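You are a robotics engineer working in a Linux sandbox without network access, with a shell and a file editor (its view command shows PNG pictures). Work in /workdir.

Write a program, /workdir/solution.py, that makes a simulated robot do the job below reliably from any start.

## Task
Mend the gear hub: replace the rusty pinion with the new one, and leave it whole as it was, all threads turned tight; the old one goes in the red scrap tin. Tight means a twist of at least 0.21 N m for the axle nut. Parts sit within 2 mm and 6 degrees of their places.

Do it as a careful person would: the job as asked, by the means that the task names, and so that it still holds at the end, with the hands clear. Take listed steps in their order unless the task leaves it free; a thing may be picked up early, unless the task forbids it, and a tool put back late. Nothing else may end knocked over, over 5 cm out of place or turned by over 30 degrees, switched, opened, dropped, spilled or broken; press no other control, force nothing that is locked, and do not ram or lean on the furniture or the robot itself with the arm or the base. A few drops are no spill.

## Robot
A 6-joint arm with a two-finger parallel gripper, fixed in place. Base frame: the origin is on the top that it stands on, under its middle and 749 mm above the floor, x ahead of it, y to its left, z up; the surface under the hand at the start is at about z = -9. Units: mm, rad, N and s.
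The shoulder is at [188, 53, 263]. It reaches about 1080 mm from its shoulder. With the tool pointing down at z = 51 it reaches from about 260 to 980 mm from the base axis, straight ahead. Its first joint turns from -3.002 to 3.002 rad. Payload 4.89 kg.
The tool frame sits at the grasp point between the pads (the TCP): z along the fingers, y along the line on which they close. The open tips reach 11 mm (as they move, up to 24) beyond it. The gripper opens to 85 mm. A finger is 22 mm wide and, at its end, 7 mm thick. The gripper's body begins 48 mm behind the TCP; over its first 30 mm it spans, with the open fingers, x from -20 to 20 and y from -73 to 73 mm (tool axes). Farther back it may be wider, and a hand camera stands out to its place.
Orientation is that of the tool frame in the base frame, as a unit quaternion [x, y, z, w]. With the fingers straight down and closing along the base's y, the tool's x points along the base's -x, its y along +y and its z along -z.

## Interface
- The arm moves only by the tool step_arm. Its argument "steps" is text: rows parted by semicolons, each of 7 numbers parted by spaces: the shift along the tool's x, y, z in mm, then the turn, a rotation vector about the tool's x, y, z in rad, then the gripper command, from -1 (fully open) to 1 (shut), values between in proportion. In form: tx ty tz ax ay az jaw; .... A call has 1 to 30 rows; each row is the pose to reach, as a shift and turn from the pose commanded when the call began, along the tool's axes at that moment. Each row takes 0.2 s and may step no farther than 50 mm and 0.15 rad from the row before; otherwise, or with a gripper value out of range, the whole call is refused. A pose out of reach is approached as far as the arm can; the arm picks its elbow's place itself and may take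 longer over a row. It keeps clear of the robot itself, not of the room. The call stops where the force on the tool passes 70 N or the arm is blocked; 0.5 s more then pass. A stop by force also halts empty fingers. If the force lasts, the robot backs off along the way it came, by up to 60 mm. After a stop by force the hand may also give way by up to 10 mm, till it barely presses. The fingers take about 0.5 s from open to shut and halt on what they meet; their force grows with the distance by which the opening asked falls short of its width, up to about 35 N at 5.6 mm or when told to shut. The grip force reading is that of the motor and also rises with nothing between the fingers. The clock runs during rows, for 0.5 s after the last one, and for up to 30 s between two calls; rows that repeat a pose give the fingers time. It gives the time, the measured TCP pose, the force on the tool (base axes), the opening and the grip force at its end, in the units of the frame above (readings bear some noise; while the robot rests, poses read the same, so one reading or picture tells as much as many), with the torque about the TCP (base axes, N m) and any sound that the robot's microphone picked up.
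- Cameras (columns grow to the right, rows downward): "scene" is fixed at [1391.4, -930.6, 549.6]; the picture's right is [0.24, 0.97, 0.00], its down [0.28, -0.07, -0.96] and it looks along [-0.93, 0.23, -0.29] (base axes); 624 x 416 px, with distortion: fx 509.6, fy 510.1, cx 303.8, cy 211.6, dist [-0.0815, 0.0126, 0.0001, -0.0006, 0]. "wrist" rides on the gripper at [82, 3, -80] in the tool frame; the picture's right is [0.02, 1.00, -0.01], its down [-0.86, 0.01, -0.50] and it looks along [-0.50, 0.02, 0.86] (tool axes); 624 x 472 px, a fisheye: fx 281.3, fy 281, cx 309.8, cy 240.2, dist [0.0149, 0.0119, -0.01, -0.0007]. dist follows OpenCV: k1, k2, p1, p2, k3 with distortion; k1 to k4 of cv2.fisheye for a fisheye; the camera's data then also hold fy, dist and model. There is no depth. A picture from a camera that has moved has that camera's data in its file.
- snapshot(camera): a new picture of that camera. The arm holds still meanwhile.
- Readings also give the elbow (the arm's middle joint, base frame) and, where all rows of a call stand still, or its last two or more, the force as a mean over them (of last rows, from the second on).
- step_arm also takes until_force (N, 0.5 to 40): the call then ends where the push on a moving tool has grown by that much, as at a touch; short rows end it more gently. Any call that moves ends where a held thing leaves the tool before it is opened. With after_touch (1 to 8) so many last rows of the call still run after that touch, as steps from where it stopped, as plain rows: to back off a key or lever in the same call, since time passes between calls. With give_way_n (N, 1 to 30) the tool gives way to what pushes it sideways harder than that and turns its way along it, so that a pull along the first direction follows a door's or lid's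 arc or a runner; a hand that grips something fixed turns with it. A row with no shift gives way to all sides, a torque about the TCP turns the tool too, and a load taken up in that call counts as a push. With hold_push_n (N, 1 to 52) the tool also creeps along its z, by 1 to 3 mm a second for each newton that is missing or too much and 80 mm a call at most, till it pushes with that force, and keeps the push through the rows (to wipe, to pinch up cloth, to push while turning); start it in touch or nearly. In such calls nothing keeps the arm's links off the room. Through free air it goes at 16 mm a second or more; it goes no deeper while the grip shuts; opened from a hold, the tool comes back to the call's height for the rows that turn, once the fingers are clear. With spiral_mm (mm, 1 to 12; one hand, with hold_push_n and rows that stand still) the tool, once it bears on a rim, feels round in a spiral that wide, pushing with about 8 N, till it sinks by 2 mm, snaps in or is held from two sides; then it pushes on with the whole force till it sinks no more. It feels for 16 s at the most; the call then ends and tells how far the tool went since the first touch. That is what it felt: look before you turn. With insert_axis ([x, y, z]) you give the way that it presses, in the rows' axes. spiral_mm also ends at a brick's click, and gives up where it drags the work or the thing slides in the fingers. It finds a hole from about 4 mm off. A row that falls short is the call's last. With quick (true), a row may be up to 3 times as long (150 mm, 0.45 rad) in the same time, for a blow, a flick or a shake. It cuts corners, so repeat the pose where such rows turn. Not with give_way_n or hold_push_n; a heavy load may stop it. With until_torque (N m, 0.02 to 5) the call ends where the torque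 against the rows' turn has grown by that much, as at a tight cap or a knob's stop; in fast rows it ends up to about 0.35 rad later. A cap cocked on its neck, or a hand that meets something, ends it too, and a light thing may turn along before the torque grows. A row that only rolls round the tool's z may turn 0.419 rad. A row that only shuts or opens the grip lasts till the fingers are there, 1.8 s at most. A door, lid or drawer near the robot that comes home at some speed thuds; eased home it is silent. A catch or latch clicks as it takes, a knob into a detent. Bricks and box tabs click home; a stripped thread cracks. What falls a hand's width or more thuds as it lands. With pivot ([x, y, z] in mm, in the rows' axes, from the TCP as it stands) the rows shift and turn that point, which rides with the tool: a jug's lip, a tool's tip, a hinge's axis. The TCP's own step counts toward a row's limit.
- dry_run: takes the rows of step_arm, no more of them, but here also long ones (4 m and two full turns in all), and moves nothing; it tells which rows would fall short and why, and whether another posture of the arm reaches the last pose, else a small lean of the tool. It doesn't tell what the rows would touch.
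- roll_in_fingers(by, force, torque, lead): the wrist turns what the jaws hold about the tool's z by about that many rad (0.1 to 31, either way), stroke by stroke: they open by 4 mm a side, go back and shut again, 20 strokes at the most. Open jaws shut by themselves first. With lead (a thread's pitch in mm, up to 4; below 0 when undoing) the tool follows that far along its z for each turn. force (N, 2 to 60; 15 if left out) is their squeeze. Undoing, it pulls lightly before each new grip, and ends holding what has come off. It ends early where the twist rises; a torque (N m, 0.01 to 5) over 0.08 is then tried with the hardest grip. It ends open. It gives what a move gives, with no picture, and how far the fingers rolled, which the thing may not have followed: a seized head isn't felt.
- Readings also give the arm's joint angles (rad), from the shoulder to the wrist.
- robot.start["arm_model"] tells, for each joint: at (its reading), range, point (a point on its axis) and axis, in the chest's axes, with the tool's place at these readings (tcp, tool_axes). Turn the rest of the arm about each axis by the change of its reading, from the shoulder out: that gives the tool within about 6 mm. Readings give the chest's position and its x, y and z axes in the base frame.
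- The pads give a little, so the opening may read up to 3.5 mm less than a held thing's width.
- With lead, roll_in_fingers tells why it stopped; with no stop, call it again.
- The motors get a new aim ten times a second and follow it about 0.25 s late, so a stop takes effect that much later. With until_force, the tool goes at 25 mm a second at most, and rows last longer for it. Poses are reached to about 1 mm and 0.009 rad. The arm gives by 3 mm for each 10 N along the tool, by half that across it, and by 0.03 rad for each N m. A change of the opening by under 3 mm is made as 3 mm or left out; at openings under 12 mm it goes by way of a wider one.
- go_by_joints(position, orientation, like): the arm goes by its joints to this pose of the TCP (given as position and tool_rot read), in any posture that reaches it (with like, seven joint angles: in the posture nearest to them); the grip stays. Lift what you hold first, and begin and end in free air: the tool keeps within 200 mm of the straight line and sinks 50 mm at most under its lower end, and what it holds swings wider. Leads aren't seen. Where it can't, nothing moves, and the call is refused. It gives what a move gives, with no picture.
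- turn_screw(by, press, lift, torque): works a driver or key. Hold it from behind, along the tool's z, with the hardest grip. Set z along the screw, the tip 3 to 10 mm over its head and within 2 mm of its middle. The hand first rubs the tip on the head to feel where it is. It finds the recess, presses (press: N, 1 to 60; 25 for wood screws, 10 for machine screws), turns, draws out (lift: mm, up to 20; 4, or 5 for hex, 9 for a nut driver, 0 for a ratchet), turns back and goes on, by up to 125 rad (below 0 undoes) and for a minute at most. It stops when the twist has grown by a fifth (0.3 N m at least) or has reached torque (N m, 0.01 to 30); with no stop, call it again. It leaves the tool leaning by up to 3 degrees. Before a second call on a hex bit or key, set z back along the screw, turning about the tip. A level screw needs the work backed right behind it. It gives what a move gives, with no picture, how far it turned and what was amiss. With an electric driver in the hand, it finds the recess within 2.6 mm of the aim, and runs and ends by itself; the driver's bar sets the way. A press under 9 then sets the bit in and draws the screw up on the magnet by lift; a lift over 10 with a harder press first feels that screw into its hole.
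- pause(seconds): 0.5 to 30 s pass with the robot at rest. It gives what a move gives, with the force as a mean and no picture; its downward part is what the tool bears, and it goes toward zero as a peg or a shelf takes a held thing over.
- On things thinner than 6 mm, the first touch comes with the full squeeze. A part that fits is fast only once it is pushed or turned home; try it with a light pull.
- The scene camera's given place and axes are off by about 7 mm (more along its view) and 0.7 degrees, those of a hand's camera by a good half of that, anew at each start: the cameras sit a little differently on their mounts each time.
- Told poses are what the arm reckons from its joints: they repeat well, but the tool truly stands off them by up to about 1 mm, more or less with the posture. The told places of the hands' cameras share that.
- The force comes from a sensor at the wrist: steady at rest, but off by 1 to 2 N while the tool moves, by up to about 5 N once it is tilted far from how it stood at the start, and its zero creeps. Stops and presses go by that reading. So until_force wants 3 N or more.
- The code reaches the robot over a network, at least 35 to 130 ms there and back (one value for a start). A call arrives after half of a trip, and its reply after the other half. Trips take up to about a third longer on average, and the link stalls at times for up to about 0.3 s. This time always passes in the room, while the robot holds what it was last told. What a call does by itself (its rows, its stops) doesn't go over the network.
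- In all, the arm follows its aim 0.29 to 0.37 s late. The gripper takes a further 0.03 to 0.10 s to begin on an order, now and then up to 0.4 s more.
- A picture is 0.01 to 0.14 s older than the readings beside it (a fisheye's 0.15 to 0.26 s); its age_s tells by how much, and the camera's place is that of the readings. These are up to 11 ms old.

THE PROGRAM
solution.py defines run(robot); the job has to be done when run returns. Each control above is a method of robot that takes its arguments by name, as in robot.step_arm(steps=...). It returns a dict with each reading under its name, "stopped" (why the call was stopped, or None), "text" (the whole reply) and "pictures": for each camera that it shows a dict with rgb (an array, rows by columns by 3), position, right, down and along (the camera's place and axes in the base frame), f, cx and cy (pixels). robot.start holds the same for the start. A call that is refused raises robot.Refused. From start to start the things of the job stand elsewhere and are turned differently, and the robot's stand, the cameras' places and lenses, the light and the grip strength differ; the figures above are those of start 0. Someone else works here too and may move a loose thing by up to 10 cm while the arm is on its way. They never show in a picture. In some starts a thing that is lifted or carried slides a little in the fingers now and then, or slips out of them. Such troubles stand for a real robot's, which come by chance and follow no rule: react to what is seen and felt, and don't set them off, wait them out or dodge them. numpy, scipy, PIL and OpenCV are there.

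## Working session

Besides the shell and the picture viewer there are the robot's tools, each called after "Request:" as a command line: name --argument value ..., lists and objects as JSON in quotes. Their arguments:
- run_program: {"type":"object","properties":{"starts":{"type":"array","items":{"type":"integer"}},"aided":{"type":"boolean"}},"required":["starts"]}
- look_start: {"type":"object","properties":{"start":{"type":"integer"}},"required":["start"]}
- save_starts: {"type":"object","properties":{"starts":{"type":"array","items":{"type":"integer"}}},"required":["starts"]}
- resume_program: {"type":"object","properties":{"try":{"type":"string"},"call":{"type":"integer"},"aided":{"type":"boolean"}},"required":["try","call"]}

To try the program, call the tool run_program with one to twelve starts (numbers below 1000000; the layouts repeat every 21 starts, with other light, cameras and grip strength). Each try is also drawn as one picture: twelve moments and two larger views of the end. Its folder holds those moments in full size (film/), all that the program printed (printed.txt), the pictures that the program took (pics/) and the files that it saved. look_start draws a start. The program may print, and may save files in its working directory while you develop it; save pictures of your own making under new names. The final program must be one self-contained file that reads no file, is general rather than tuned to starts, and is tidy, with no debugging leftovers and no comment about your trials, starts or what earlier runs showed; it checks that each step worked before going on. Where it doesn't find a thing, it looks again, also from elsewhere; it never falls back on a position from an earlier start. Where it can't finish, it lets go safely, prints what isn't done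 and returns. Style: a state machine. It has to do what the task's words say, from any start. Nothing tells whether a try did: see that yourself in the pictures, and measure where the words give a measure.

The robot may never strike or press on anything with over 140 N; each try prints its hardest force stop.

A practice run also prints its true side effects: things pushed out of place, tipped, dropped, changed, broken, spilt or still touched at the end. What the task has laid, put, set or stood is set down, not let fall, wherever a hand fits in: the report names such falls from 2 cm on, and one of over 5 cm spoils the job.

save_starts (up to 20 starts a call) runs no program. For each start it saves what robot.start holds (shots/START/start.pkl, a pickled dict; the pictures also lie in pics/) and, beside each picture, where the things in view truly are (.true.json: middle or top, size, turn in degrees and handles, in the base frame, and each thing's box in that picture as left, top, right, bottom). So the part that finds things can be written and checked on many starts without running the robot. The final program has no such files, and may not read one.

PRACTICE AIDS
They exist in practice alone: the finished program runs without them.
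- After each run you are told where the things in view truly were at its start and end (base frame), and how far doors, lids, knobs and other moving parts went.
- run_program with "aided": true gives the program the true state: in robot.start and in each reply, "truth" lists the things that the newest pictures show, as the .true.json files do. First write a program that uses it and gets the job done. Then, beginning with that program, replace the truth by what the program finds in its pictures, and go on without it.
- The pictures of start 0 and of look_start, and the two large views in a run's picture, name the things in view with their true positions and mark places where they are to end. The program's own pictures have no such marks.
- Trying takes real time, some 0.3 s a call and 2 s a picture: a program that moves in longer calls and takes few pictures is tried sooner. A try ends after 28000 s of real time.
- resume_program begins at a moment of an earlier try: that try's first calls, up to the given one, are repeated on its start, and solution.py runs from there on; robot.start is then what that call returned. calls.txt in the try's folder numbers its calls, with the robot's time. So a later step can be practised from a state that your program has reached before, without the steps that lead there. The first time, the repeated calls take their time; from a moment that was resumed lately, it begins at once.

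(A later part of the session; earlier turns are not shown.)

```bash
cd /workdir/runs && awk '/== fit gear ring/{f=1} /== check_upright gear/{if(f)exit} f' 022_start31/log.txt | cut -c1-190 | sed 's/ e\[[^]]*\]//; s/ r[0-9]* h/ h/; s/force was asked.*//' ; awk '/== fit nut/{n++} n==2' 022_start38/log.txt | cut -c1-190 | sed 's/ e\[[^]]*\]//; s/ r[0-9]* h/ h/; s/force was asked.*//' | head -12; grep 'true in hand' 02[12]_start*/log.txt | sed 's/\[ */[/; s/.log.txt://' | awk '{gsub(/[\[\]]/,""); if (($5>1.6||$5<-1.6||$6>1.6||$6<-1.6||$7>1.5||$7<-3||$9>1)&&$9<20) print}'
```

```text
== fit gear ring
    . 753 n12  p[ 431.6 -279.6  174.6] h60 F[0.0, 0.5, -0.4] T0.02 w28.1 q6 1.16 
  true in hand [-0.52 -0.35  2.4 ] tilt 0 yaw 164.0
    . 755 n6 until_f=6 p[ 431.6 -279.7  149.3] h60 F[-0.7, 0.0, -0.2] T0.03 w28.1 q6 1.16 
    . 756 n1  p[ 430.8 -278.9  148.9] h60 F[-0.5, -0.3, -0.4] T0.04 w28.1 q6 1.16 
    . 763 n30 until_f=4.5 p[ 430.7 -278.6  104.8] h60 F[-0.2, 0.0, -0.6] T0.03 w28.1 q6 1.16 
    . 767 n24 until_f=4.5 p[ 431.1 -278.6   79.7] h60 F[0.5, -0.2, 0.7] T0.06 w28.1 q6 1.16 row 20: 
    . 769 n8 until_f=8 p[ 431.2 -278.6   79.6] h60 F[0.0, -0.2, 0.9] T0.05 w28.1 q6 1.16 row 4: 
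    . 775 n2 hold_pu=8,spiral_=3.5 p[ 431.7 -277.6   79. ] h60 F[0.2, -0.7, -0.1] T0.03 w28.1 q6 1.17 row 2: it sank and bears again, or is held from tw the tool went since th
    . 776 n7 until_f=8 p[ 431.7 -277.6   79. ] h60 F[0.3, 0.0, 0.1] T0.03 w28.1 q6 1.17 row 4: 
    . 778 n7 until_f=8 p[ 431.8 -277.7   78.9] h60 F[0.1, 0.0, 0.2] T0.03 w28.1 q6 1.17 row 4: 
    . 783 n2 hold_pu=8,spiral_=3.5 p[ 430.5 -278.8   78.7] h60 F[1.0, 0.7, 0.3] T0.03 w28.1 q6 1.16 row 2: it sank and bears again, or is held from tw the tool went since the 
    . 784 n7 until_f=8 p[ 430.5 -278.9   78.7] h60 F[0.2, 0.1, 0.2] T0.02 w28.1 q6 1.16 row 5: 
fit: the gear ring doesn't go on
== back_off gear ring
    . 789 n20 until_f=20 p[ 430.7 -278.5  174. ] h60 F[-0.4, 0.6, -1.3] T0.01 w28.1 q6 1.16 
== park gear ring
    . 792 n9  p[321.9 -69.5 149.7] h60 F[0.2, -0.2, -0.9] T0.02 w28.1 q6 1.32 
  true in hand [-0.06  0.25  7.32] tilt 0 yaw 165.0
detail 0.05
    . 794 n4  p[371.2   6.6 105.8] h90 F[-0.5, 0.2, -1.0] T0.04 w28.1 q6 1.15 
    . 797 n12 until_f=6 p[371.4   6.4  50.5] h90 F[-0.4, -0.4, -0.7] T0.02 w28.1 q6 1.15 
    . 799 n17 until_f=4 p[371.2   6.5  47. ] h90 F[0.2, -0.1, -0.2] T0.04 w28.1 q6 1.15 row 5: 
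down 8.66
    . 800 n1  p[371.1   6.6  46.9] h90 F[-0.5, 0.5, 0.1] T0.03 w40.3 q6 1.15 
    . 803 n8 until_f=20 p[371.2   6.4  82.8] h90 F[-0.6, 0.6, 0.2] T0.0 w40.3 q6 1.15 
== fit nut
    . 1069 n6  p[219.8 402.2 155.2] h150 F[0.2, 0.1, -0.5] T0.01 w29.6 q6 1.40 
  true in hand [-0.1   0.81 -0.43] tilt 180 yaw 155.0
    . 1070 n2 until_f=6 p[220.4 402.4 145.5] h150 F[0.6, 0.0, 0.2] T0.01 w29.6 q6 1.40 
    . 1072 n1  p[219.5 401.9 145.1] h150 F[1.0, 0.4, 0.2] T0.01 w29.6 q6 1.40 
    . 1072 n1  p[219.5 401.9 145.1] h150 F[1.0, 0.2, 0.3] T0.01 w29.6 q6 1.40 
    . 1073 n1  p[219.5 403.1 144.8] h150 F[0.4, 0.2, -0.1] T0.01 w29.6 q6 1.40 
    . 1075 n17 until_f=4.5 p[219.6 403.  141.2] h150 F[0.1, 0.2, 1.0] T0.01 w29.6 q6 1.40 row 5: 
    . 1076 n15 until_f=8 p[219.5 403.  140.7] h150 F[0.2, 0.5, 0.4] T0.01 w29.3 q6 1.40 row 4: 
    . 1080 n2 hold_pu=8,spiral_=3.5 p[220.3 401.6 127.2] h150 F[0.4, 0.0, 1.1] T0.01 w29.3 q6 1.40 row 2: it sank and bears again, or is held from tw the tool went since the f
    . 1082 n5 until_f=8 p[220.3 401.7 127.2] h150 F[0.3, -0.1, 0.6] T0.03 w29.3 q6 1.40 row 4: 
== tighten nut
021_start12  true in hand 0.15 0.13 0.11 tilt 17 yaw 44.0
021_start13  true in hand -0.61 -0.32 -3.14 tilt 0 yaw 162.0
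021_start13  true in hand 0.55  0.29 -3.48 tilt 0 yaw 133.0
021_start13  true in hand 0.01  0.34 -3.53 tilt 1 yaw 133.0
021_start13  true in hand 0.64  0.12 -3.24 tilt 0 yaw 133.0
021_start13  true in hand -0.05  0.08 -3.34 tilt 0 yaw 164.0
021_start7  true in hand -1.68 -0.07 -2.   tilt 0 yaw 77.0
022_start21  true in hand 0.19 0.33 1.88 tilt 8 yaw 118.0
022_start21  true in hand 1.62  0.03 -0.08 tilt 0 yaw -148.0
022_start26  true in hand -0.86 -0.31 -5.78 tilt 7 yaw -16.0
022_start29  true in hand -0.89  0.15  2.56 tilt 9 yaw 69.0
022_start29  true in hand 1.04 -0.38  2.46 tilt 17 yaw -62.0
022_start31  true in hand -0.52 -0.35  2.4  tilt 0 yaw 164.0
022_start31  true in hand -0.06  0.25  7.32 tilt 0 yaw 165.0
022_start31  true in hand -0.48 -0.99  2.8  tilt 14 yaw 118.0
022_start38  true in hand 0.15 0.19 1.66 tilt 14 yaw -68.0
```

```bash
cd /workdir/src && wc -l *.py && cat build.sh && cat h_job.py
```

```text
   38 a_head.py
  150 b_kin.py
   69 c_pic.py
  110 d_match.py
  126 d_shape.py
  166 e_survey.py
  114 f_arm.py
  133 g_part.py
  113 g_pilot.py
  733 h_job.py
   17 y_cheat.py
   23 y_drop.py
   45 z_dev.py
 1837 total
#!/bin/bash
cd /workdir/src
F="a_head.py b_kin.py c_pic.py d_match.py d_shape.py e_survey.py f_arm.py g_pilot.py g_part.py h_job.py"
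if [ "$1" = dev ]; then shift; cat $F z_dev.py "$@" > ../solution.py; else cat $F | grep -v '#DEV' > ../solution.py; fi
python3 -m pyflakes ../solution.py 2>/dev/null; python3 -m py_compile ../solution.py; wc -l ../solution.py
PINION_LEAN = 0.19  # keeps the gripper's body off the axle
PITCH, STROKE, TIGHT = 1.0, 5.8, 0.34
CARRY = 68  # the height over the table that clears all loose parts
SURE = 0.36

# How a part sits in the hand: its middle in the tool's frame, the lean of the tool at which it is
# upright, its turn less the tool's heading, and the width held if this isn't the grip for fitting it.
Hold = namedtuple("Hold", "middle lean turn odd_width")


class Job:
    """The state machine: each state is a method that returns the next one."""

    def __init__(self, robot):
        self.robot = robot
        self.arm = Arm(robot)
        self.pilot = Pilot(self.arm)
        self.posts = self.pilot.world.posts
        self.hub = self.scale = self.grey = self.bare = self.holder = None
        self.nut_top = self.seat_angle = self.hold = None
        self.survey, self.stack, self.plan, self.trays = [], [], [], {}
        self.setbacks = 0

    def run(self):
        state = self.find_hub
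        while state:
            dev_state(self, state)  #DEV
            try:
                state = state()
            except (Trouble, self.robot.Refused) as trouble:
                print(f"{state.__name__}: {trouble}")
                self.setbacks += 1
                state = self.search if isinstance(trouble, Slipped) else self.back_off
            if self.setbacks > 14:
                self.setbacks, state = 0, self.give_up

    @property
    def part(self):
        return self.plan[0][0]

    @property
    def goal(self):
        return self.plan[0][1]

    def step_done(self):
        self.plan.pop(0)
        self.setbacks = 0
        return self.locate if self.plan else self.leave

    # States: getting to know the place

    def find_hub(self):
        arm, pilot = self.arm, self.pilot
        arm.open(85)
        pictures = pilot.look_round(arm.aim.p, [360] * 3)
        self.nut_top = find_nut(pictures, arm.pose.p, 750)
        if self.nut_top is None:
            scene = Picture(self.robot.snapshot(camera="scene")["pictures"]["scene"])
            self.nut_top = find_nut([scene], COLUMN, 950)
        if self.nut_top is None:
            pilot.travel(with_roll(at_height(COLUMN + 420 * unit(self.setbacks % 3 - 1), 380), -UP, 0, 1))
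            raise Trouble("the hub isn't in sight")
        return self.look_over_table

    def look_over_table(self):
        self.survey = self.pilot.look_round(self.nut_top, [350, 400] * 4)
        self.nut_top = find_nut(self.survey, self.nut_top, 200)
        if self.nut_top is None or apart(self.nut_top, self.arm.pose.p) > 45:
            raise Trouble("the hub isn't under the hand")
        self.grey = np.median(mosaic(self.survey, level_grid(at_height(self.nut_top, 0), 220, 10)), axis=(0, 1))
        return self.measure_hub

    def measure_hub(self):
        """Calibrate the camera on the nut's top, and feel how high the nut and the axle are."""
        arm = self.arm
        arm.open(60)
        close = self.pilot.look_round(self.nut_top, [self.nut_top[2] + 58] * 3)
        arm.shift(-75 * arm.aim.R[:, 0])
        found = calibrate(self.survey + close + [arm.picture()], NUT.rims[0], self.nut_top)
        if found is None:
            raise Trouble("the views of the nut don't agree")
        arm.mount, top, self.scale = found
        arm.open(0)
        arm.shift(top + 50 * UP - arm.aim.p)
        axle = self.feel(top + 7.5 * UP, 13)
        arm.open(14)
        nut = self.feel(at_height(top, axle - 7), 5)
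        arm.mount[2] += top[2] - nut
        self.hub = at_height(top, axle - AXLE_TOP * self.scale)
        self.nut_top = at_height(top, nut)
        print('hub', self.hub, 'scale', self.scale, 'nut', nut, 'mount', arm.mount)  #DEV
        self.rise()
        return self.make_plan

    def make_plan(self):
        survey = [picture.correct(self.arm.mount) for picture in self.survey]
        self.bare = bare_table(survey, self.hub)
        self.holder = holder_outline(survey, self.hub + HOLDER_TOP * UP, self.grey)
        self.pilot.world.table = self.hub[2]
        self.pilot.world.fixed = obstacles(survey, self.hub)
        self.move_hub(self.hub)
        for colour in TRAY_WALLS:
            if not self.see_tray(survey, colour, self.hub, 600):
                self.seek_tray(colour)
        self.stack = [Part(name, kind, self.scale) for name, kind in
                      (("nut", NUT), ("sprocket", SPROCKET), ("carrier", CARRIER), ("shell", SHELL), ("gear ring", RING))]
        self.stack[0].rest = self.nut_top[2] - self.hub[2] - self.stack[0].size.height
        old, new = Part("rusty pinion", PINION, self.scale), Part("new pinion", PINION, self.scale, on_hub=False)
        new.foot = self.tray_floor("green")
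        self.reserve(new.foot, 125)
        self.plan = ([(part, "table") for part in self.stack] + [(old, "tin")]
                     + [(part, "hub") for part in [new] + self.stack[::-1]])
        return self.locate

    # States: taking a part

    def locate(self):
        """Look at where the part is to go, and then at the part."""
        part = self.part
        self.arm.open(part.gape())
        if self.goal == "tin":
            self.see_tin()
        if part.on_hub or self.goal == "hub":
            self.see_hub()
        if part.on_hub:
            part.foot, part.axis = self.seat(part.rest), UP
        else:
            self.see_loose()
        return self.grasp

    def grasp(self):
        arm, part = self.arm, self.part
        self.posts.pop(part.name, None)
        try:
            goal = self.pilot.approach(self.grasps(), ["hub"] if apart(part.foot, self.hub) < 130 else [])
        except NoRoom:
            if part.on_hub:
                raise
            return self.drag
        arm.open(part.gape(goal.width))
        back = (arm.aim.p - goal.p) / np.linalg.norm(arm.aim.p - goal.p)
        ready = shifted(goal, back * (24 if goal.width else part.size.height - part.size.tips + 6))
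        touched = arm.probe(ready.p - arm.aim.p, 5, 8)
        if not touched:
            arm.settle(ready)
            touched = arm.probe(goal.p - ready.p, 2, 5)
        if touched:
            early = (arm.pose.p - goal.p) @ back
            if early > 4:
                raise Trouble(f"the fingers met something on their way to the {part.name}")
            goal = shifted(goal, back * (early + 1.5))
        arm.settle(goal)
        arm.shut(goal.width or part.size.width)
        self.take_hold(goal.width)
        return self.unscrew if part.on_hub and part.kind is NUT else self.lift

    def unscrew(self):
        arm, part = self.arm, self.part
        for _ in range(14):
            self.regrip_nut(STROKE / 2)
            arm.go(self.stroke(-STROKE))
            gripped, unloaded = arm.pose.p[2], arm.lift
            part.rest = min(self.held_foot()[2] - self.hub[2], part.size.seat + 7)
            arm.shift(2.5 * UP, 1.3)
            if arm.pose.p[2] - gripped > 1.4 and unloaded - arm.lift < 3:
                return self.lift
            arm.shift(-2.5 * UP)
        raise Trouble("the nut doesn't come off")

    def lift(self):
        arm, part = self.arm, self.part
        if part.on_hub:
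            if arm.probe(6 * UP, 1.5, 12) or arm.probe(self.headway() * UP, 5, 20):
                arm.probe((part.foot[2] - self.held_foot()[2]) * UP, 2, 8)
                self.let_go()
                raise Trouble(f"the {part.name} sticks on the hub")
        elif apart(part.foot, self.hub) > part.size.radius + 60:
            arm.probe((CARRY - 22) * UP - 25 * arm.aim.R[:, 2], 5, 20)
        elif part.foot[2] < self.hub[2] + 25:
            arm.probe(3 * UP + 30 * self.outward(part.foot), 3, 15)
            arm.probe(CARRY * UP, 5, 20)
        else:
            self.rise()
        part.on_hub = False
        return self.park if self.hold.odd_width else {"table": self.park, "tin": self.scrap, "hub": self.fit}[self.goal]

    # States: putting it down

    def park(self):
        """Put the part on a free piece of the table, as upright as the grip allows."""
        part, hold = self.part, self.hold
        leans = {np.clip(hold.lean, -most, most) for most in (1.06, 0.9, 0.8, 0.65)}
        pose = self.pilot.approach(self.placings(self.see_free_spot(), HEADINGS, leans))
        if abs(self.set_down(pose)) > 2.5 or hold.odd_width:
            return self.check_upright
        self.posts[part.name] = part.post
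        return self.step_done() if self.goal == "table" else self.locate

    def check_upright(self):
        self.adopt(self.study(self.part.foot))
        if self.part.axis is not UP:
            self.setbacks += 1
            return self.grasp
        self.posts[self.part.name] = self.part.post
        return self.step_done() if self.goal == "table" else self.locate

    def scrap(self):
        floor = self.tray_floor("red")
        pose = self.pilot.approach(self.placings(floor, HEADINGS, [self.hold.lean, -0.2, -0.5]))
        if self.share(self.arm.picture(), floor, 25, "red") < 0.8:
            raise Trouble("the tin isn't under the hand")
        self.set_down(pose)
        self.see_tin()
        if apart(floor, self.tray_floor("red")) > 30:
            raise Trouble("the tin isn't where the rusty pinion was put")
        self.posts[self.part.name] = self.part.post
        return self.step_done()

    def fit(self):
        arm, part = self.arm, self.part
        goal = self.pilot.approach(self.fittings(), ["hub"])
        arm.picture()  #DEV
        ready = shifted(goal, (part.size.mouth + 4 - part.rest) * UP)
        if not arm.probe(ready.p - arm.aim.p, 5, 6):
            arm.settle(ready)
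        for attempt in range(5):
            if not arm.probe((goal.p[2] - 7 - arm.pose.p[2]) * UP, 1.5, 8 if attempt else 4.5):
                break
            if arm.pose.p[2] - goal.p[2] < 3:
                return self.tighten if part.kind is NUT else self.check_seat
            if attempt % 2:
                arm.follow([arm.aim] * 2, hold_push_n=8, spiral_mm=3.5, insert_axis=list(-arm.aim.R[2]))
        raise Trouble(f"the {part.name} doesn't go on")

    def check_seat(self):
        arm, part = self.arm, self.part
        self.let_go()
        part.on_hub = True
        if part.kind is PINION:
            self.rise()
            seated = self.on_seat() and abs(wrap(part.turn - part.home, part.period)) < math.radians(4 + self.setbacks / 2)
        else:
            ledge = self.seat(part.size.seat + part.size.ledge)
            seated = self.feel(at_height(arm.aim.p, ledge[2]), 4) < ledge[2] + 1.6
            self.rise()
        if not seated:
            raise Trouble(f"the {part.name} doesn't sit right")
        return self.step_done()

    def tighten(self):
        arm, part = self.arm, self.part
        part.on_hub = True
        for _ in range(16):
            part.rest = max(self.held_foot()[2] - self.hub[2], part.size.seat)
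            idle = self.regrip_nut(-STROKE / 2)
            arm.shift(-1.2 * UP)
            if arm.follow(self.stroke(STROKE), until_torque=0.1):
                while arm.twist - idle < TIGHT and arm.roll < STROKE / 2:
                    arm.go(self.stroke(0.07))
            if arm.twist - idle >= TIGHT:
                return self.check_nut
        raise Trouble("the nut doesn't get tight")

    def check_nut(self):
        part = self.part
        self.let_go()
        self.rise()
        self.arm.open(14)
        part.rest = self.feel(self.seat(part.size.seat + part.size.height), 8) - self.hub[2] - part.size.height
        self.rise()
        if part.rest > part.size.seat + 1.8:
            raise Trouble("the nut is tight, but not down")
        return self.step_done()

    def leave(self):
        self.arm.shift(60 * UP)
        print("The hub is mended: new pinion in, nut tight, the rusty pinion in the tin.")

    # States: after trouble

    def back_off(self):
        if self.hold and self.part.on_hub:
            self.let_go()
        if self.plan and not self.hold:
            self.arm.open(self.part.gape(max(self.arm.width - 5, self.part.size.width)))
        self.rise()
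        if self.hold:
            return self.park
        if not self.plan:
            return self.leave if self.stack else self.find_hub
        return self.locate if self.setbacks % 2 and self.part.axis is UP or self.part.foot is None else self.search

    def search(self):
        """Find a part that has slipped or isn't as expected: on its seat, near it or wherever the table has changed."""
        part = self.part
        self.let_go()
        self.rise()
        self.posts.pop(part.name, None)
        if apart(part.foot, self.seat(0)) < 15:
            part.on_hub = self.on_seat()
            if part.on_hub and (self.setbacks < 4 or part.kind is PINION):
                return self.locate
        lies = [self.study(part.foot, 0.1 * (self.setbacks > 3))]
        for place in self.changes() + [self.hub] if lies[0].score < 0.45 else []:
            lies.append(self.study(place))
            if lies[-1].score > 0.45:
                break
        self.adopt(max(lies, key=by_score))
        return self.locate if part.axis is UP and not part.on_hub else self.grasp

    def drag(self):
        """With the shut fingers on its top, draw a part that can't be gripped away from what it lies against."""
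        arm, part, relief = self.arm, self.part, self.relief()
        way = self.outward(part.foot) * (30 if apart(part.foot, self.hub) < 140 else -30)
        for colour in TRAY_WALLS:
            if apart(part.foot, self.tray_floor(colour)) < 65:
                way = at_height(self.tray_floor(colour) - part.foot, 0)
        options = []
        for heading, lean, flip in product(HEADINGS, (0, -0.3, -0.6, -0.9), FLIPS):
            R = facing(heading, lean)
            tips = 2 * part.middle - part.foot + 9 * (lean < 0) * R[:, 0]
            if relief.clearance(tips + hand_points(0, 0) @ R.T) > 2:
                top = Pose(tips - tip_length(0) * R[:, 2], R, flip)
                options.append((-40 * lean, [shifted(top, -50 * R[:, 2]), top]))
        top = self.pilot.approach(options, ["hub"])
        arm.open(0)
        if arm.probe(1.15 * (top.p - arm.aim.p), 2):
            arm.probe(way - 1.5 * UP, 3, 20)
            part.foot = part.foot + way
        arm.shift(-30 * arm.aim.R[:, 2])
        self.setbacks += 1
        return self.search

    def give_up(self):
        try:
            if self.hold:
< truncated lines 357-465 >
...grey, colour)
        if corners is not None:
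            self.trays[colour] = corners
            self.reserve(self.tray_floor(colour), 70)
        return corners is not None

    def seek_tray(self, colour):
        """Look for the tin or the dish all round the hub."""
        for heading in HEADINGS[::2]:
            place = self.hub + 240 * unit(heading)
            with suppress(NoRoom):
                if self.see_tray(list(self.pilot.views(place, [320])), colour, place, 350):
                    return
        raise Trouble(f"nothing {colour} is in sight")

    def see_tin(self):
        for _ in range(3):
            place = self.tray_floor("red")
            if not any(self.see_tray([picture], "red", place, 260) for picture in self.pilot.views(place, [250, 320])):
                self.seek_tray("red")
            if apart(place, self.tray_floor("red")) < 15:
                break

    def share(self, picture, place, half, colour):
        """How much of what the picture shows around this place has this colour."""
        around = level_grid(place, half, 2)
        shown = picture.shows(around)
        return (tinted(picture.colours(around), self.grey, colour) * shown).sum() / max(1, shown.sum())

    def see_free_spot(self):
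        """A place for the held part that a new picture shows to be still bare."""
        size = self.part.size
        for _ in range(5):
            spot = self.free_spot()
            picture = next(self.pilot.views(spot, [240], -0.05))
            held = self.arm.pose.p + self.arm.pose.R @ self.hold.middle
            if is_bare(picture, spot, size.radius + 15, held, math.hypot(size.radius, size.height / 2) + 5):
                if all(self.share(picture, spot, size.radius + 15, colour) < 0.25 for colour in TRAY_WALLS):
                    return spot
            self.reserve(spot, 10)
        raise Trouble("things have been put on the free places")

    def changes(self):
        """Survey the table again; give the places where something unknown has come or gone."""
        self.arm.open(85)
        pictures = [self.pilot.picture_from(picture.hand) for picture in self.survey]
        for colour in TRAY_WALLS:
            self.see_tray(pictures, colour, self.hub, 600)
        return changed_places(self.survey, pictures, self.hub, self.posts.values())

    def study(self, place, doubt=0.0):
        """The likeliest lie of the present part near this place, from four sides."""
        part, fitted = self.part, self.fitted_posts()
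        taken = [foot + height / 2 * UP for foot, _, height in fitted + list(self.posts.values())]
        lie = Lie(0, place, np.eye(3))
        self.arm.open(85)
        for _ in range(2):
            at_hub = apart(place, self.hub) < 45
            floors = {part.rest} | {foot[2] + height - self.hub[2] for foot, _, height in fitted} if at_hub else {2}
            place = at_height(place, self.hub[2] + (70 if at_hub else 15))
            self.posts["unknown"] = (place, 60, 65 if at_hub else 45)
            try:
                pictures = list(self.pilot.views(place, [150 + part.size.radius + 30 * at_hub] * 4, 0.42))
            except NoRoom:
                break
            finally:
                del self.posts["unknown"]
            lie = find_lie(pictures, part.shape, place, 50 if at_hub else 20 + part.size.radius,
                           self.hub[2] + np.r_[HOLDER_TOP, [*floors]], taken)
            bonus = 0.1 * (part.kind is PINION) - 0.1 * at_hub - doubt
            if self.goal == "tin":
                bonus += 0.6 * np.mean([self.share(picture, lie.middle, 4, "rust") for picture in pictures]) - 0.25
            dev_lie(self, place, lie)  #DEV
            lie = lie._replace(score=lie.score + bonus)
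            if apart(lie.middle, place) < 25 or lie.score < 0.1:
                break
            place = lie.middle
        return lie

    def adopt(self, lie):
        """Take this as the way the present part lies."""
        part = self.part
        if lie.score < 0.2:
            raise Trouble(f"the {part.name} isn't in sight")
        axis = lie.R[:, 2] * (-1 if len(part.kind.tiers) == 1 and lie.R[2, 2] < 0 else 1)
        part.on_hub = apart(lie.middle, self.seat(0)) < 5 and axis[2] > 0.98
        part.axis = UP if axis[2] > 0.993 or part.on_hub else -UP if axis[2] < -0.998 else axis
        part.foot = lie.middle - part.shape.depth(math.acos(part.axis[2])) * UP

    def fitted_posts(self):
        """The tiers of all that is on the hub but the present part, as posts."""
        posts = [(self.hub, rim.radius * self.scale, rim.height * self.scale) for rim in BARE_PLATE]
        for part in self.stack:
            if part.on_hub and part is not self.part:
                middle = self.hub + (part.rest + part.size.height / 2) * UP
                posts += [(middle + bottom * UP, radius + 1, top - bottom) for bottom, top, radius in part.shape.tiers]
        size = Size(*self.scale * np.array(PINION.size))
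        if self.part.kind is not PINION:
            return posts + [(self.hub + size.seat * UP, 3 * size.radius, size.height)]
        seats = [SEAT_CIRCLE * self.scale * unit(self.seat_angle + side * 2 * math.pi / 3) for side in (1, -1)]
        return posts + [(self.hub + seat + size.seat * UP, size.radius, size.height) for seat in seats]

    def relief(self):
        relief = Relief(at_height(self.part.foot, self.hub[2]))
        relief.add(self.holder + self.hub[:2], HOLDER_TOP * self.scale)
        relief.add_post(self.hub, 9, AXLE_TOP * self.scale)
        for post in self.fitted_posts() + [post for name, post in self.posts.items() if name != "hub"]:
            relief.add_post(*post)
        for colour, corners in self.trays.items():
            relief.add(corners, TRAY_FLOOR)
            relief.add(corners + 0.07 * (corners.mean(0) - corners), TRAY_WALLS[colour], 9)
        return relief

    # Choosing poses

    def reserve(self, place, radius):
        """Keep parts from being stood down around this place."""
        grid, free = self.bare
        np.minimum(free, np.linalg.norm((grid - place)[..., :2], axis=-1) - radius, out=free)

    def free_spot(self):
        """A bare place near the hand, with room for the arm above it and for the part to topple."""
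        grid, free = (a[::6, ::6] for a in self.bare)
        girth = self.part.size.radius * (1.8 if abs(self.hold.lean) > 1.1 else 1)
        spare = free - girth - 20
        for foot, radius, _ in self.posts.values():
            spare = np.minimum(spare, np.linalg.norm((grid - foot)[..., :2], axis=-1) - radius - girth - 45)
        spots = grid[spare > 0]
        ways = [np.linalg.norm((spots - end)[:, :2], axis=1) for end in (self.hub, self.arm.pose.p)]
        for spot in spots[np.argsort(np.mean(ways, axis=0) - np.minimum(free[spare > 0], girth + 35))]:
            rooms = [self.pilot.room([Pose(spot + z * UP, facing(h), self.arm.pose.flip) for z in (28, 100, 180)])
                     for h in HEADINGS[::2]]
            if np.median(rooms) > 28:
                return spot
        raise Trouble("no free place on the table")

    def grasps(self):
        """The ways to take the present part, as options for the pilot."""
        part, relief = self.part, self.relief()
        headings, ways = HEADINGS, [(0, heading, 0) for heading in HEADINGS]
        if part.axis is not UP:
            headings, ways = HEADINGS + math.atan2(part.axis[1], part.axis[0]), []
        elif part.kind is PINION and part.on_hub:
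            ways = self.ways_to_seat(HEADINGS + self.seat_angle, [PINION_LEAN, -PINION_LEAN])
        elif part.kind is PINION:
            headings = HEADINGS + self.seat_angle + part.turn - part.home
            ways = product([0], headings, [self.seat_lean()])
        grasps = [] if part.on_hub else list(odd_grasps(part, np.r_[headings, headings + math.pi / 12], relief))
        hand = hand_points(part.size.width, part.gape())
        for penalty, heading, lean in ways:
            R, tips = facing(heading, lean), part.foot + part.size.tips * UP - 6 * lean * unit(heading)
            if part.on_hub or relief.clearance(tips + hand @ R.T) > 0.5:
                grasps.append((penalty, tips, R, None))
        for (penalty, tips, R, width), flip in product(grasps, FLIPS):
            goal = Pose(tips - tip_length(width or part.size.width) * R[:, 2], R, flip, width)
            hover = shifted(goal, (self.clear_height() - tips[2]) * UP if part.on_hub else -CARRY * R[:, 2])
            if self.goal == "hub" and part.kind not in (NUT, PINION):
                roll = joints_of(Pose(self.hub + 120 * UP, facing(heading_of(R) + part.home - part.turn), flip))[5]
                penalty += 40 * (abs(roll) > 2.7) + 6 * abs(roll - joints_of(goal)[5]) if width is None else 60
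            yield penalty, [hover, goal]

    def ways_to_seat(self, headings, leans):
        """Of these, (penalty, heading, lean) that tip the gripper away from the axle at the pinion's seat."""
        ways = [(abs(wrap(heading - self.seat_angle + math.pi * (lean < 0))), heading, lean)
                for heading, lean in product(headings, leans)]
        return [(60 * askew + 25 * (lean < 0), heading, lean) for askew, heading, lean in ways if askew < 0.28]

    def seat_lean(self):
        """The lean with which the arm best gets at the pinion's seat."""
        ways = self.ways_to_seat(HEADINGS + self.seat_angle, [PINION_LEAN, -PINION_LEAN])
        place = self.seat(self.part.size.seat + 28)
        pose = self.pilot.ranked([(penalty, [Pose(place, facing(heading, lean), flip)])
                                  for (penalty, heading, lean), flip in product(ways, FLIPS)], ["hub"])[0][0]
        return lean_of(pose.R)

    def placings(self, foot, headings, leans):
        """The ways to put the held part down on this place."""
        for heading, lean, flip in product(headings, leans, FLIPS):
            R, tilt = facing(heading, lean), lean - self.hold.lean
            goal = Pose(foot + self.part.shape.depth(tilt) * UP - R @ self.hold.middle, R, flip)
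            yield 200 * abs(tilt), [shifted(goal, CARRY * UP), goal]

    def fittings(self):
        """The ways to bring the held part on its seat, turned as it was."""
        part, hold = self.part, self.hold
        home = part.home - hold.turn
        if part.kind is PINION:
            ways = self.ways_to_seat(HEADINGS + home, [hold.lean])
        elif part.kind is NUT:
            ways = product([0], HEADINGS, [hold.lean])
        else:
            ways = [(150 * (turn > 0), home + turn, hold.lean) for turn in HEADINGS[::2]]
        seat = self.seat(part.rest)
        for penalty, heading, lean in ways:
            for _, (_, goal) in self.placings(seat, [heading], [lean]):
                yield penalty, [shifted(goal, (self.clear_height() - seat[2]) * UP), goal]

    # Handling

    def clear_height(self):
        return self.hub[2] + AXLE_TOP * self.scale + 14

    def held_foot(self):
        """The point under the held part's middle, as low as the part reaches."""
        pose = self.arm.pose
        return pose.p + pose.R @ self.hold.middle - self.part.shape.depth(lean_of(pose.R) - self.hold.lean) * UP

    def headway(self):
        """How far the hand has to rise to be clear of the table's things, or near the hub of its axle."""
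        pose = self.arm.pose
        lowest = self.held_foot() if self.hold else pose.p + 24 * pose.R[:, 2]
        if self.hub is None:
            return 170 - lowest[2]
        return (self.clear_height() if apart(lowest, self.hub) < 100 else self.hub[2] + CARRY) - lowest[2]

    def rise(self):
        arm = self.arm
        if not self.hold and abs(lean_of(arm.pose.R)) > 0.25 and self.headway() > 1:
            arm.probe(-35 * arm.aim.R[:, 2], 5, 20)
        if self.headway() > 1 and arm.probe(self.headway() * UP, 5, 20) and self.hold:
            self.part.on_hub = apart(self.held_foot(), self.seat(0)) < 10
            self.let_go()
            raise Trouble(f"the {self.part.name} is caught")

    def feel(self, point, doubt):
        """The height of the face near this point, found with the fingertips."""
        arm = self.arm
        above = arm.aim._replace(p=point + (doubt + tip_length(arm.opening)) * UP)
        if not arm.probe(above.p - arm.aim.p, 4, 5):
            arm.settle(above)
            if not arm.probe(-(2 * doubt + 2) * UP):
                raise Trouble("the fingers feel nothing where a face should be")
        height = arm.pose.p[2] - tip_length(arm.opening)
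        print('felt', round(height - point[2], 2))  #DEV
        arm.shift(4 * UP)
        return height

    def take_hold(self, odd_width=None):
        part, pose = self.part, self.arm.pose
        heading, middle = heading_of(pose.R), pose.R.T @ (part.middle - pose.p)
        middle[1] *= abs(middle[1]) > 5
        self.hold = Hold(middle, wrap(lean_of(pose.R) - part.tilt(heading)), part.turn - heading, odd_width)
        self.pilot.load = middle + part.shape.smooth[0][::2] @ facing(0, self.hold.lean)

    def let_go(self):
        part, hold = self.part, self.hold
        if hold:
            part.foot, part.turn = self.held_foot(), hold.turn + heading_of(self.arm.pose.R)
            self.hold, self.pilot.load = None, []
            self.arm.open(part.gape(hold.odd_width))

    def set_down(self, goal):
        """Lower the part until it bears, and leave it there; tell how much higher than expected that was."""
        arm = self.arm
        if not arm.probe(goal.p + 12 * UP - arm.aim.p, 5, 6) and not arm.probe(-20 * UP, 1.2):
            raise Trouble("nothing takes the part's weight")
        higher = arm.pose.p[2] - goal.p[2]
        if higher > 15:
            self.reserve(self.held_foot(), 30)
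            raise Trouble("something is in the way")
        print('down', round(higher, 2))  #DEV
        self.let_go()
        self.part.foot[2] -= higher
        self.rise()
        return higher

    def stroke(self, angle):
        """Poses that turn the nut by this angle, above 0 down its thread."""
        shares = np.linspace(0, 1, math.ceil(abs(angle) / 0.41) + 1)[1:]
        return [shifted(rolled(self.arm.aim, angle * t), -UP * PITCH * angle * t / (2 * math.pi)) for t in shares]

    def regrip_nut(self, roll):
        """Let the nut go and take it again with the last joint at roll; give the twist read with open fingers."""
        arm, part = self.arm, self.part
        self.let_go()
        part.foot = self.seat(part.rest)
        goal = with_roll(part.foot + (part.size.tips + tip_length(part.size.width)) * UP, -UP, roll, arm.pose.flip)
        back = roll - joints_of(arm.aim)[5]
        arm.go([rolled(goal, -back)])
        arm.go([rolled(arm.aim, angle) for angle in np.linspace(0, back, math.ceil(abs(back) / 0.41) + 1)[1:]])
        arm.settle(goal)
        idle = arm.twist
        arm.shut(part.size.width)
        self.take_hold()
        return idle


def run(robot):
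    Job(robot).run()
```

```bash
cd /workdir/src && sed -n 335,450p h_job.py
```

```text
        try:
            if self.hold:
                self.arm.probe((self.hub[2] - 5 - self.held_foot()[2]) * UP, 3, 5)
                self.let_go()
            self.rise()
        except (Trouble, self.robot.Refused) as trouble:
            print(trouble)
        print("Not done:", "; ".join(f"{part.name} to the {goal}" for part, goal in self.plan) or "the whole job")

    # Looking

    def move_hub(self, place):
        self.hub = at_height(place, self.hub[2])
        self.posts["hub"] = (self.hub, SHELL.size.radius * self.scale, AXLE_TOP * self.scale)
        self.reserve(self.hub, 85)

    def seat(self, height):
        """The point at this height over the table on the axis where the present part belongs."""
        aside = SEAT_CIRCLE * self.scale * unit(self.seat_angle) if self.part.kind is PINION else 0
        return self.hub + aside + height * UP

    def outward(self, place):
        return unit(math.atan2(place[1] - self.hub[1], place[0] - self.hub[0]))

    def sight(self, rims, foot, height, taken=()):
        """Find an upright part at foot or, failing that, around it, and see it from straight above."""
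        for _ in range(3):
            for picture in self.pilot.views(at_height(foot, height), [150, 170, 240]):
                seen = match(picture, rims, foot, 10, [self.scale])
                unmoved = apart(seen.foot, foot) < 2.5 and seen.score > 0.75 * SURE
                if seen.score < SURE and not unmoved:
                    seen = match(picture, rims, foot, 150, [self.scale], taken)
                dev_seen(self, picture, rims, foot, seen)  #DEV
                if seen.score > SURE or unmoved:
                    break
            else:
                break
            if apart(seen.foot, foot) < 15 and picture.place[2] - height < 230:
                return seen, picture
            foot = seen.foot
        raise Trouble("the thing looked for isn't in sight")

    def see_hub(self):
        """Find the hub's axis by its uppermost part."""
        top = next((part for part in self.stack if part.on_hub), None)
        rims = [rim for rim in top.kind.rims if rim.radius > 8] if top else BARE_PLATE
        seen, picture = self.sight(rims, self.hub + (top.rest if top else 0) * UP, self.hub[2] + 100)
        self.move_hub(seen.foot if apart(seen.foot, self.hub) > 1.5 else (seen.foot + 2 * self.hub) / 3)
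        if self.part.kind is PINION:
            self.see_pinions(picture)
        elif top and top.kind is SPROCKET:
            top.note_phase(seen.phase)
            top.home = top.turn if top.foot is None else top.home

    def see_pinions(self, picture):
        """Find the three seats; the first time, tell the rusty pinion by its colour."""
        part = self.part
        level = self.hub + part.size.seat * UP
        first = match(picture, PINION.rims, level, 26, [self.scale], [(level, 14, 0)]).foot - level
        angles = math.atan2(first[1], first[0]) + np.arange(3) * 2 * math.pi / 3
        seats = [level + SEAT_CIRCLE * self.scale * unit(angle) for angle in angles]
        seen = [match(picture, PINION.rims, seat, 2, [self.scale]) for seat in seats]
        faces = np.array([[seat + part.size.height * UP + 5.5 * unit(h) for h in HEADINGS] for seat in seats])
        red, _, blue = np.median(picture.colours(faces), axis=1).T + 5
        print('seats', np.degrees(angles), np.round([s.score for s in seen], 2), np.degrees([s.phase % part.period for s in seen]).round(1), *[(s.foot - t)[:2] for s, t in zip(seen, seats)], red / blue)  #DEV
        if self.seat_angle is None:
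            worn = np.argmax(red / blue)
            if (red / blue)[worn] < 1.25 * np.median(red / blue):
                raise Trouble("no pinion looks rusty")
            part.turn = seen[worn].phase
        else:
            worn = np.argmin(abs(wrap(angles - self.seat_angle)))
        faint, plain = sorted(seen[:worn] + seen[worn + 1:], key=by_score)
        if faint.score < 0.15 or plain.score < 0.3:
            raise Trouble("the sound pinions aren't seen")
        across = plain.foot - faint.foot
        self.seat_angle = angles[worn] + wrap(math.atan2(across[0], -across[1]) - angles[worn], math.pi)
        part.home = plain.phase

    def on_seat(self):
        """Whether the present part is seen where it belongs."""
        part = self.part
        seat = self.seat(part.rest)
        for picture in self.pilot.views(self.hub + 100 * UP, [150] * 4):
            seen = match(picture, part.kind.rims[:1], seat, 1.5, [self.scale])
            print('on seat', round(seen.score, 2), np.degrees(wrap(seen.phase - part.home, part.period)).round(1))  #DEV
            if seen.score > 0.28 or self.goal == "tin" and self.share(picture, seat + part.size.height * UP, 6, "rust") > 0.5:
                part.note_phase(seen.phase)
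                return True
        return False

    def see_loose(self):
        part = self.part
        others = [post for name, post in self.posts.items() if name != part.name]
        seen, picture = self.sight(part.kind.rims, part.foot, part.foot[2] + part.size.height + 15, others)
        around = np.array([[seen.foot + (part.size.radius + 6) * unit(h) for h in HEADINGS]])
        tray = next((c for c in TRAY_WALLS if tinted(picture.colours(around), self.grey, c).mean() > 0.5), None)
        if tray:
            self.see_tray([picture], tray, seen.foot, 130)
        if apart(seen.foot, part.foot) > 40:
            floor = self.hub[2] + (TRAY_FLOOR if tray else 0)
            seen = match(picture, part.kind.rims, at_height(seen.foot, floor), 10, [self.scale])
        part.foot, part.axis = seen.foot, UP
        part.note_phase(seen.phase)

    def tray_floor(self, colour):
        return at_height(self.trays[colour].mean(0), self.hub[2] + TRAY_FLOOR)

    def see_tray(self, pictures, colour, middle, half):
        """Note where the pictures show the tin or the dish; tell whether they do."""
        corners = find_tray(pictures, at_height(middle, self.hub[2] + 0.75 * TRAY_WALLS[colour]), half, self.grey, colour)
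        if corners is not None:
            self.trays[colour] = corners
            self.reserve(self.tray_floor(colour), 70)
        return corners is not None
```

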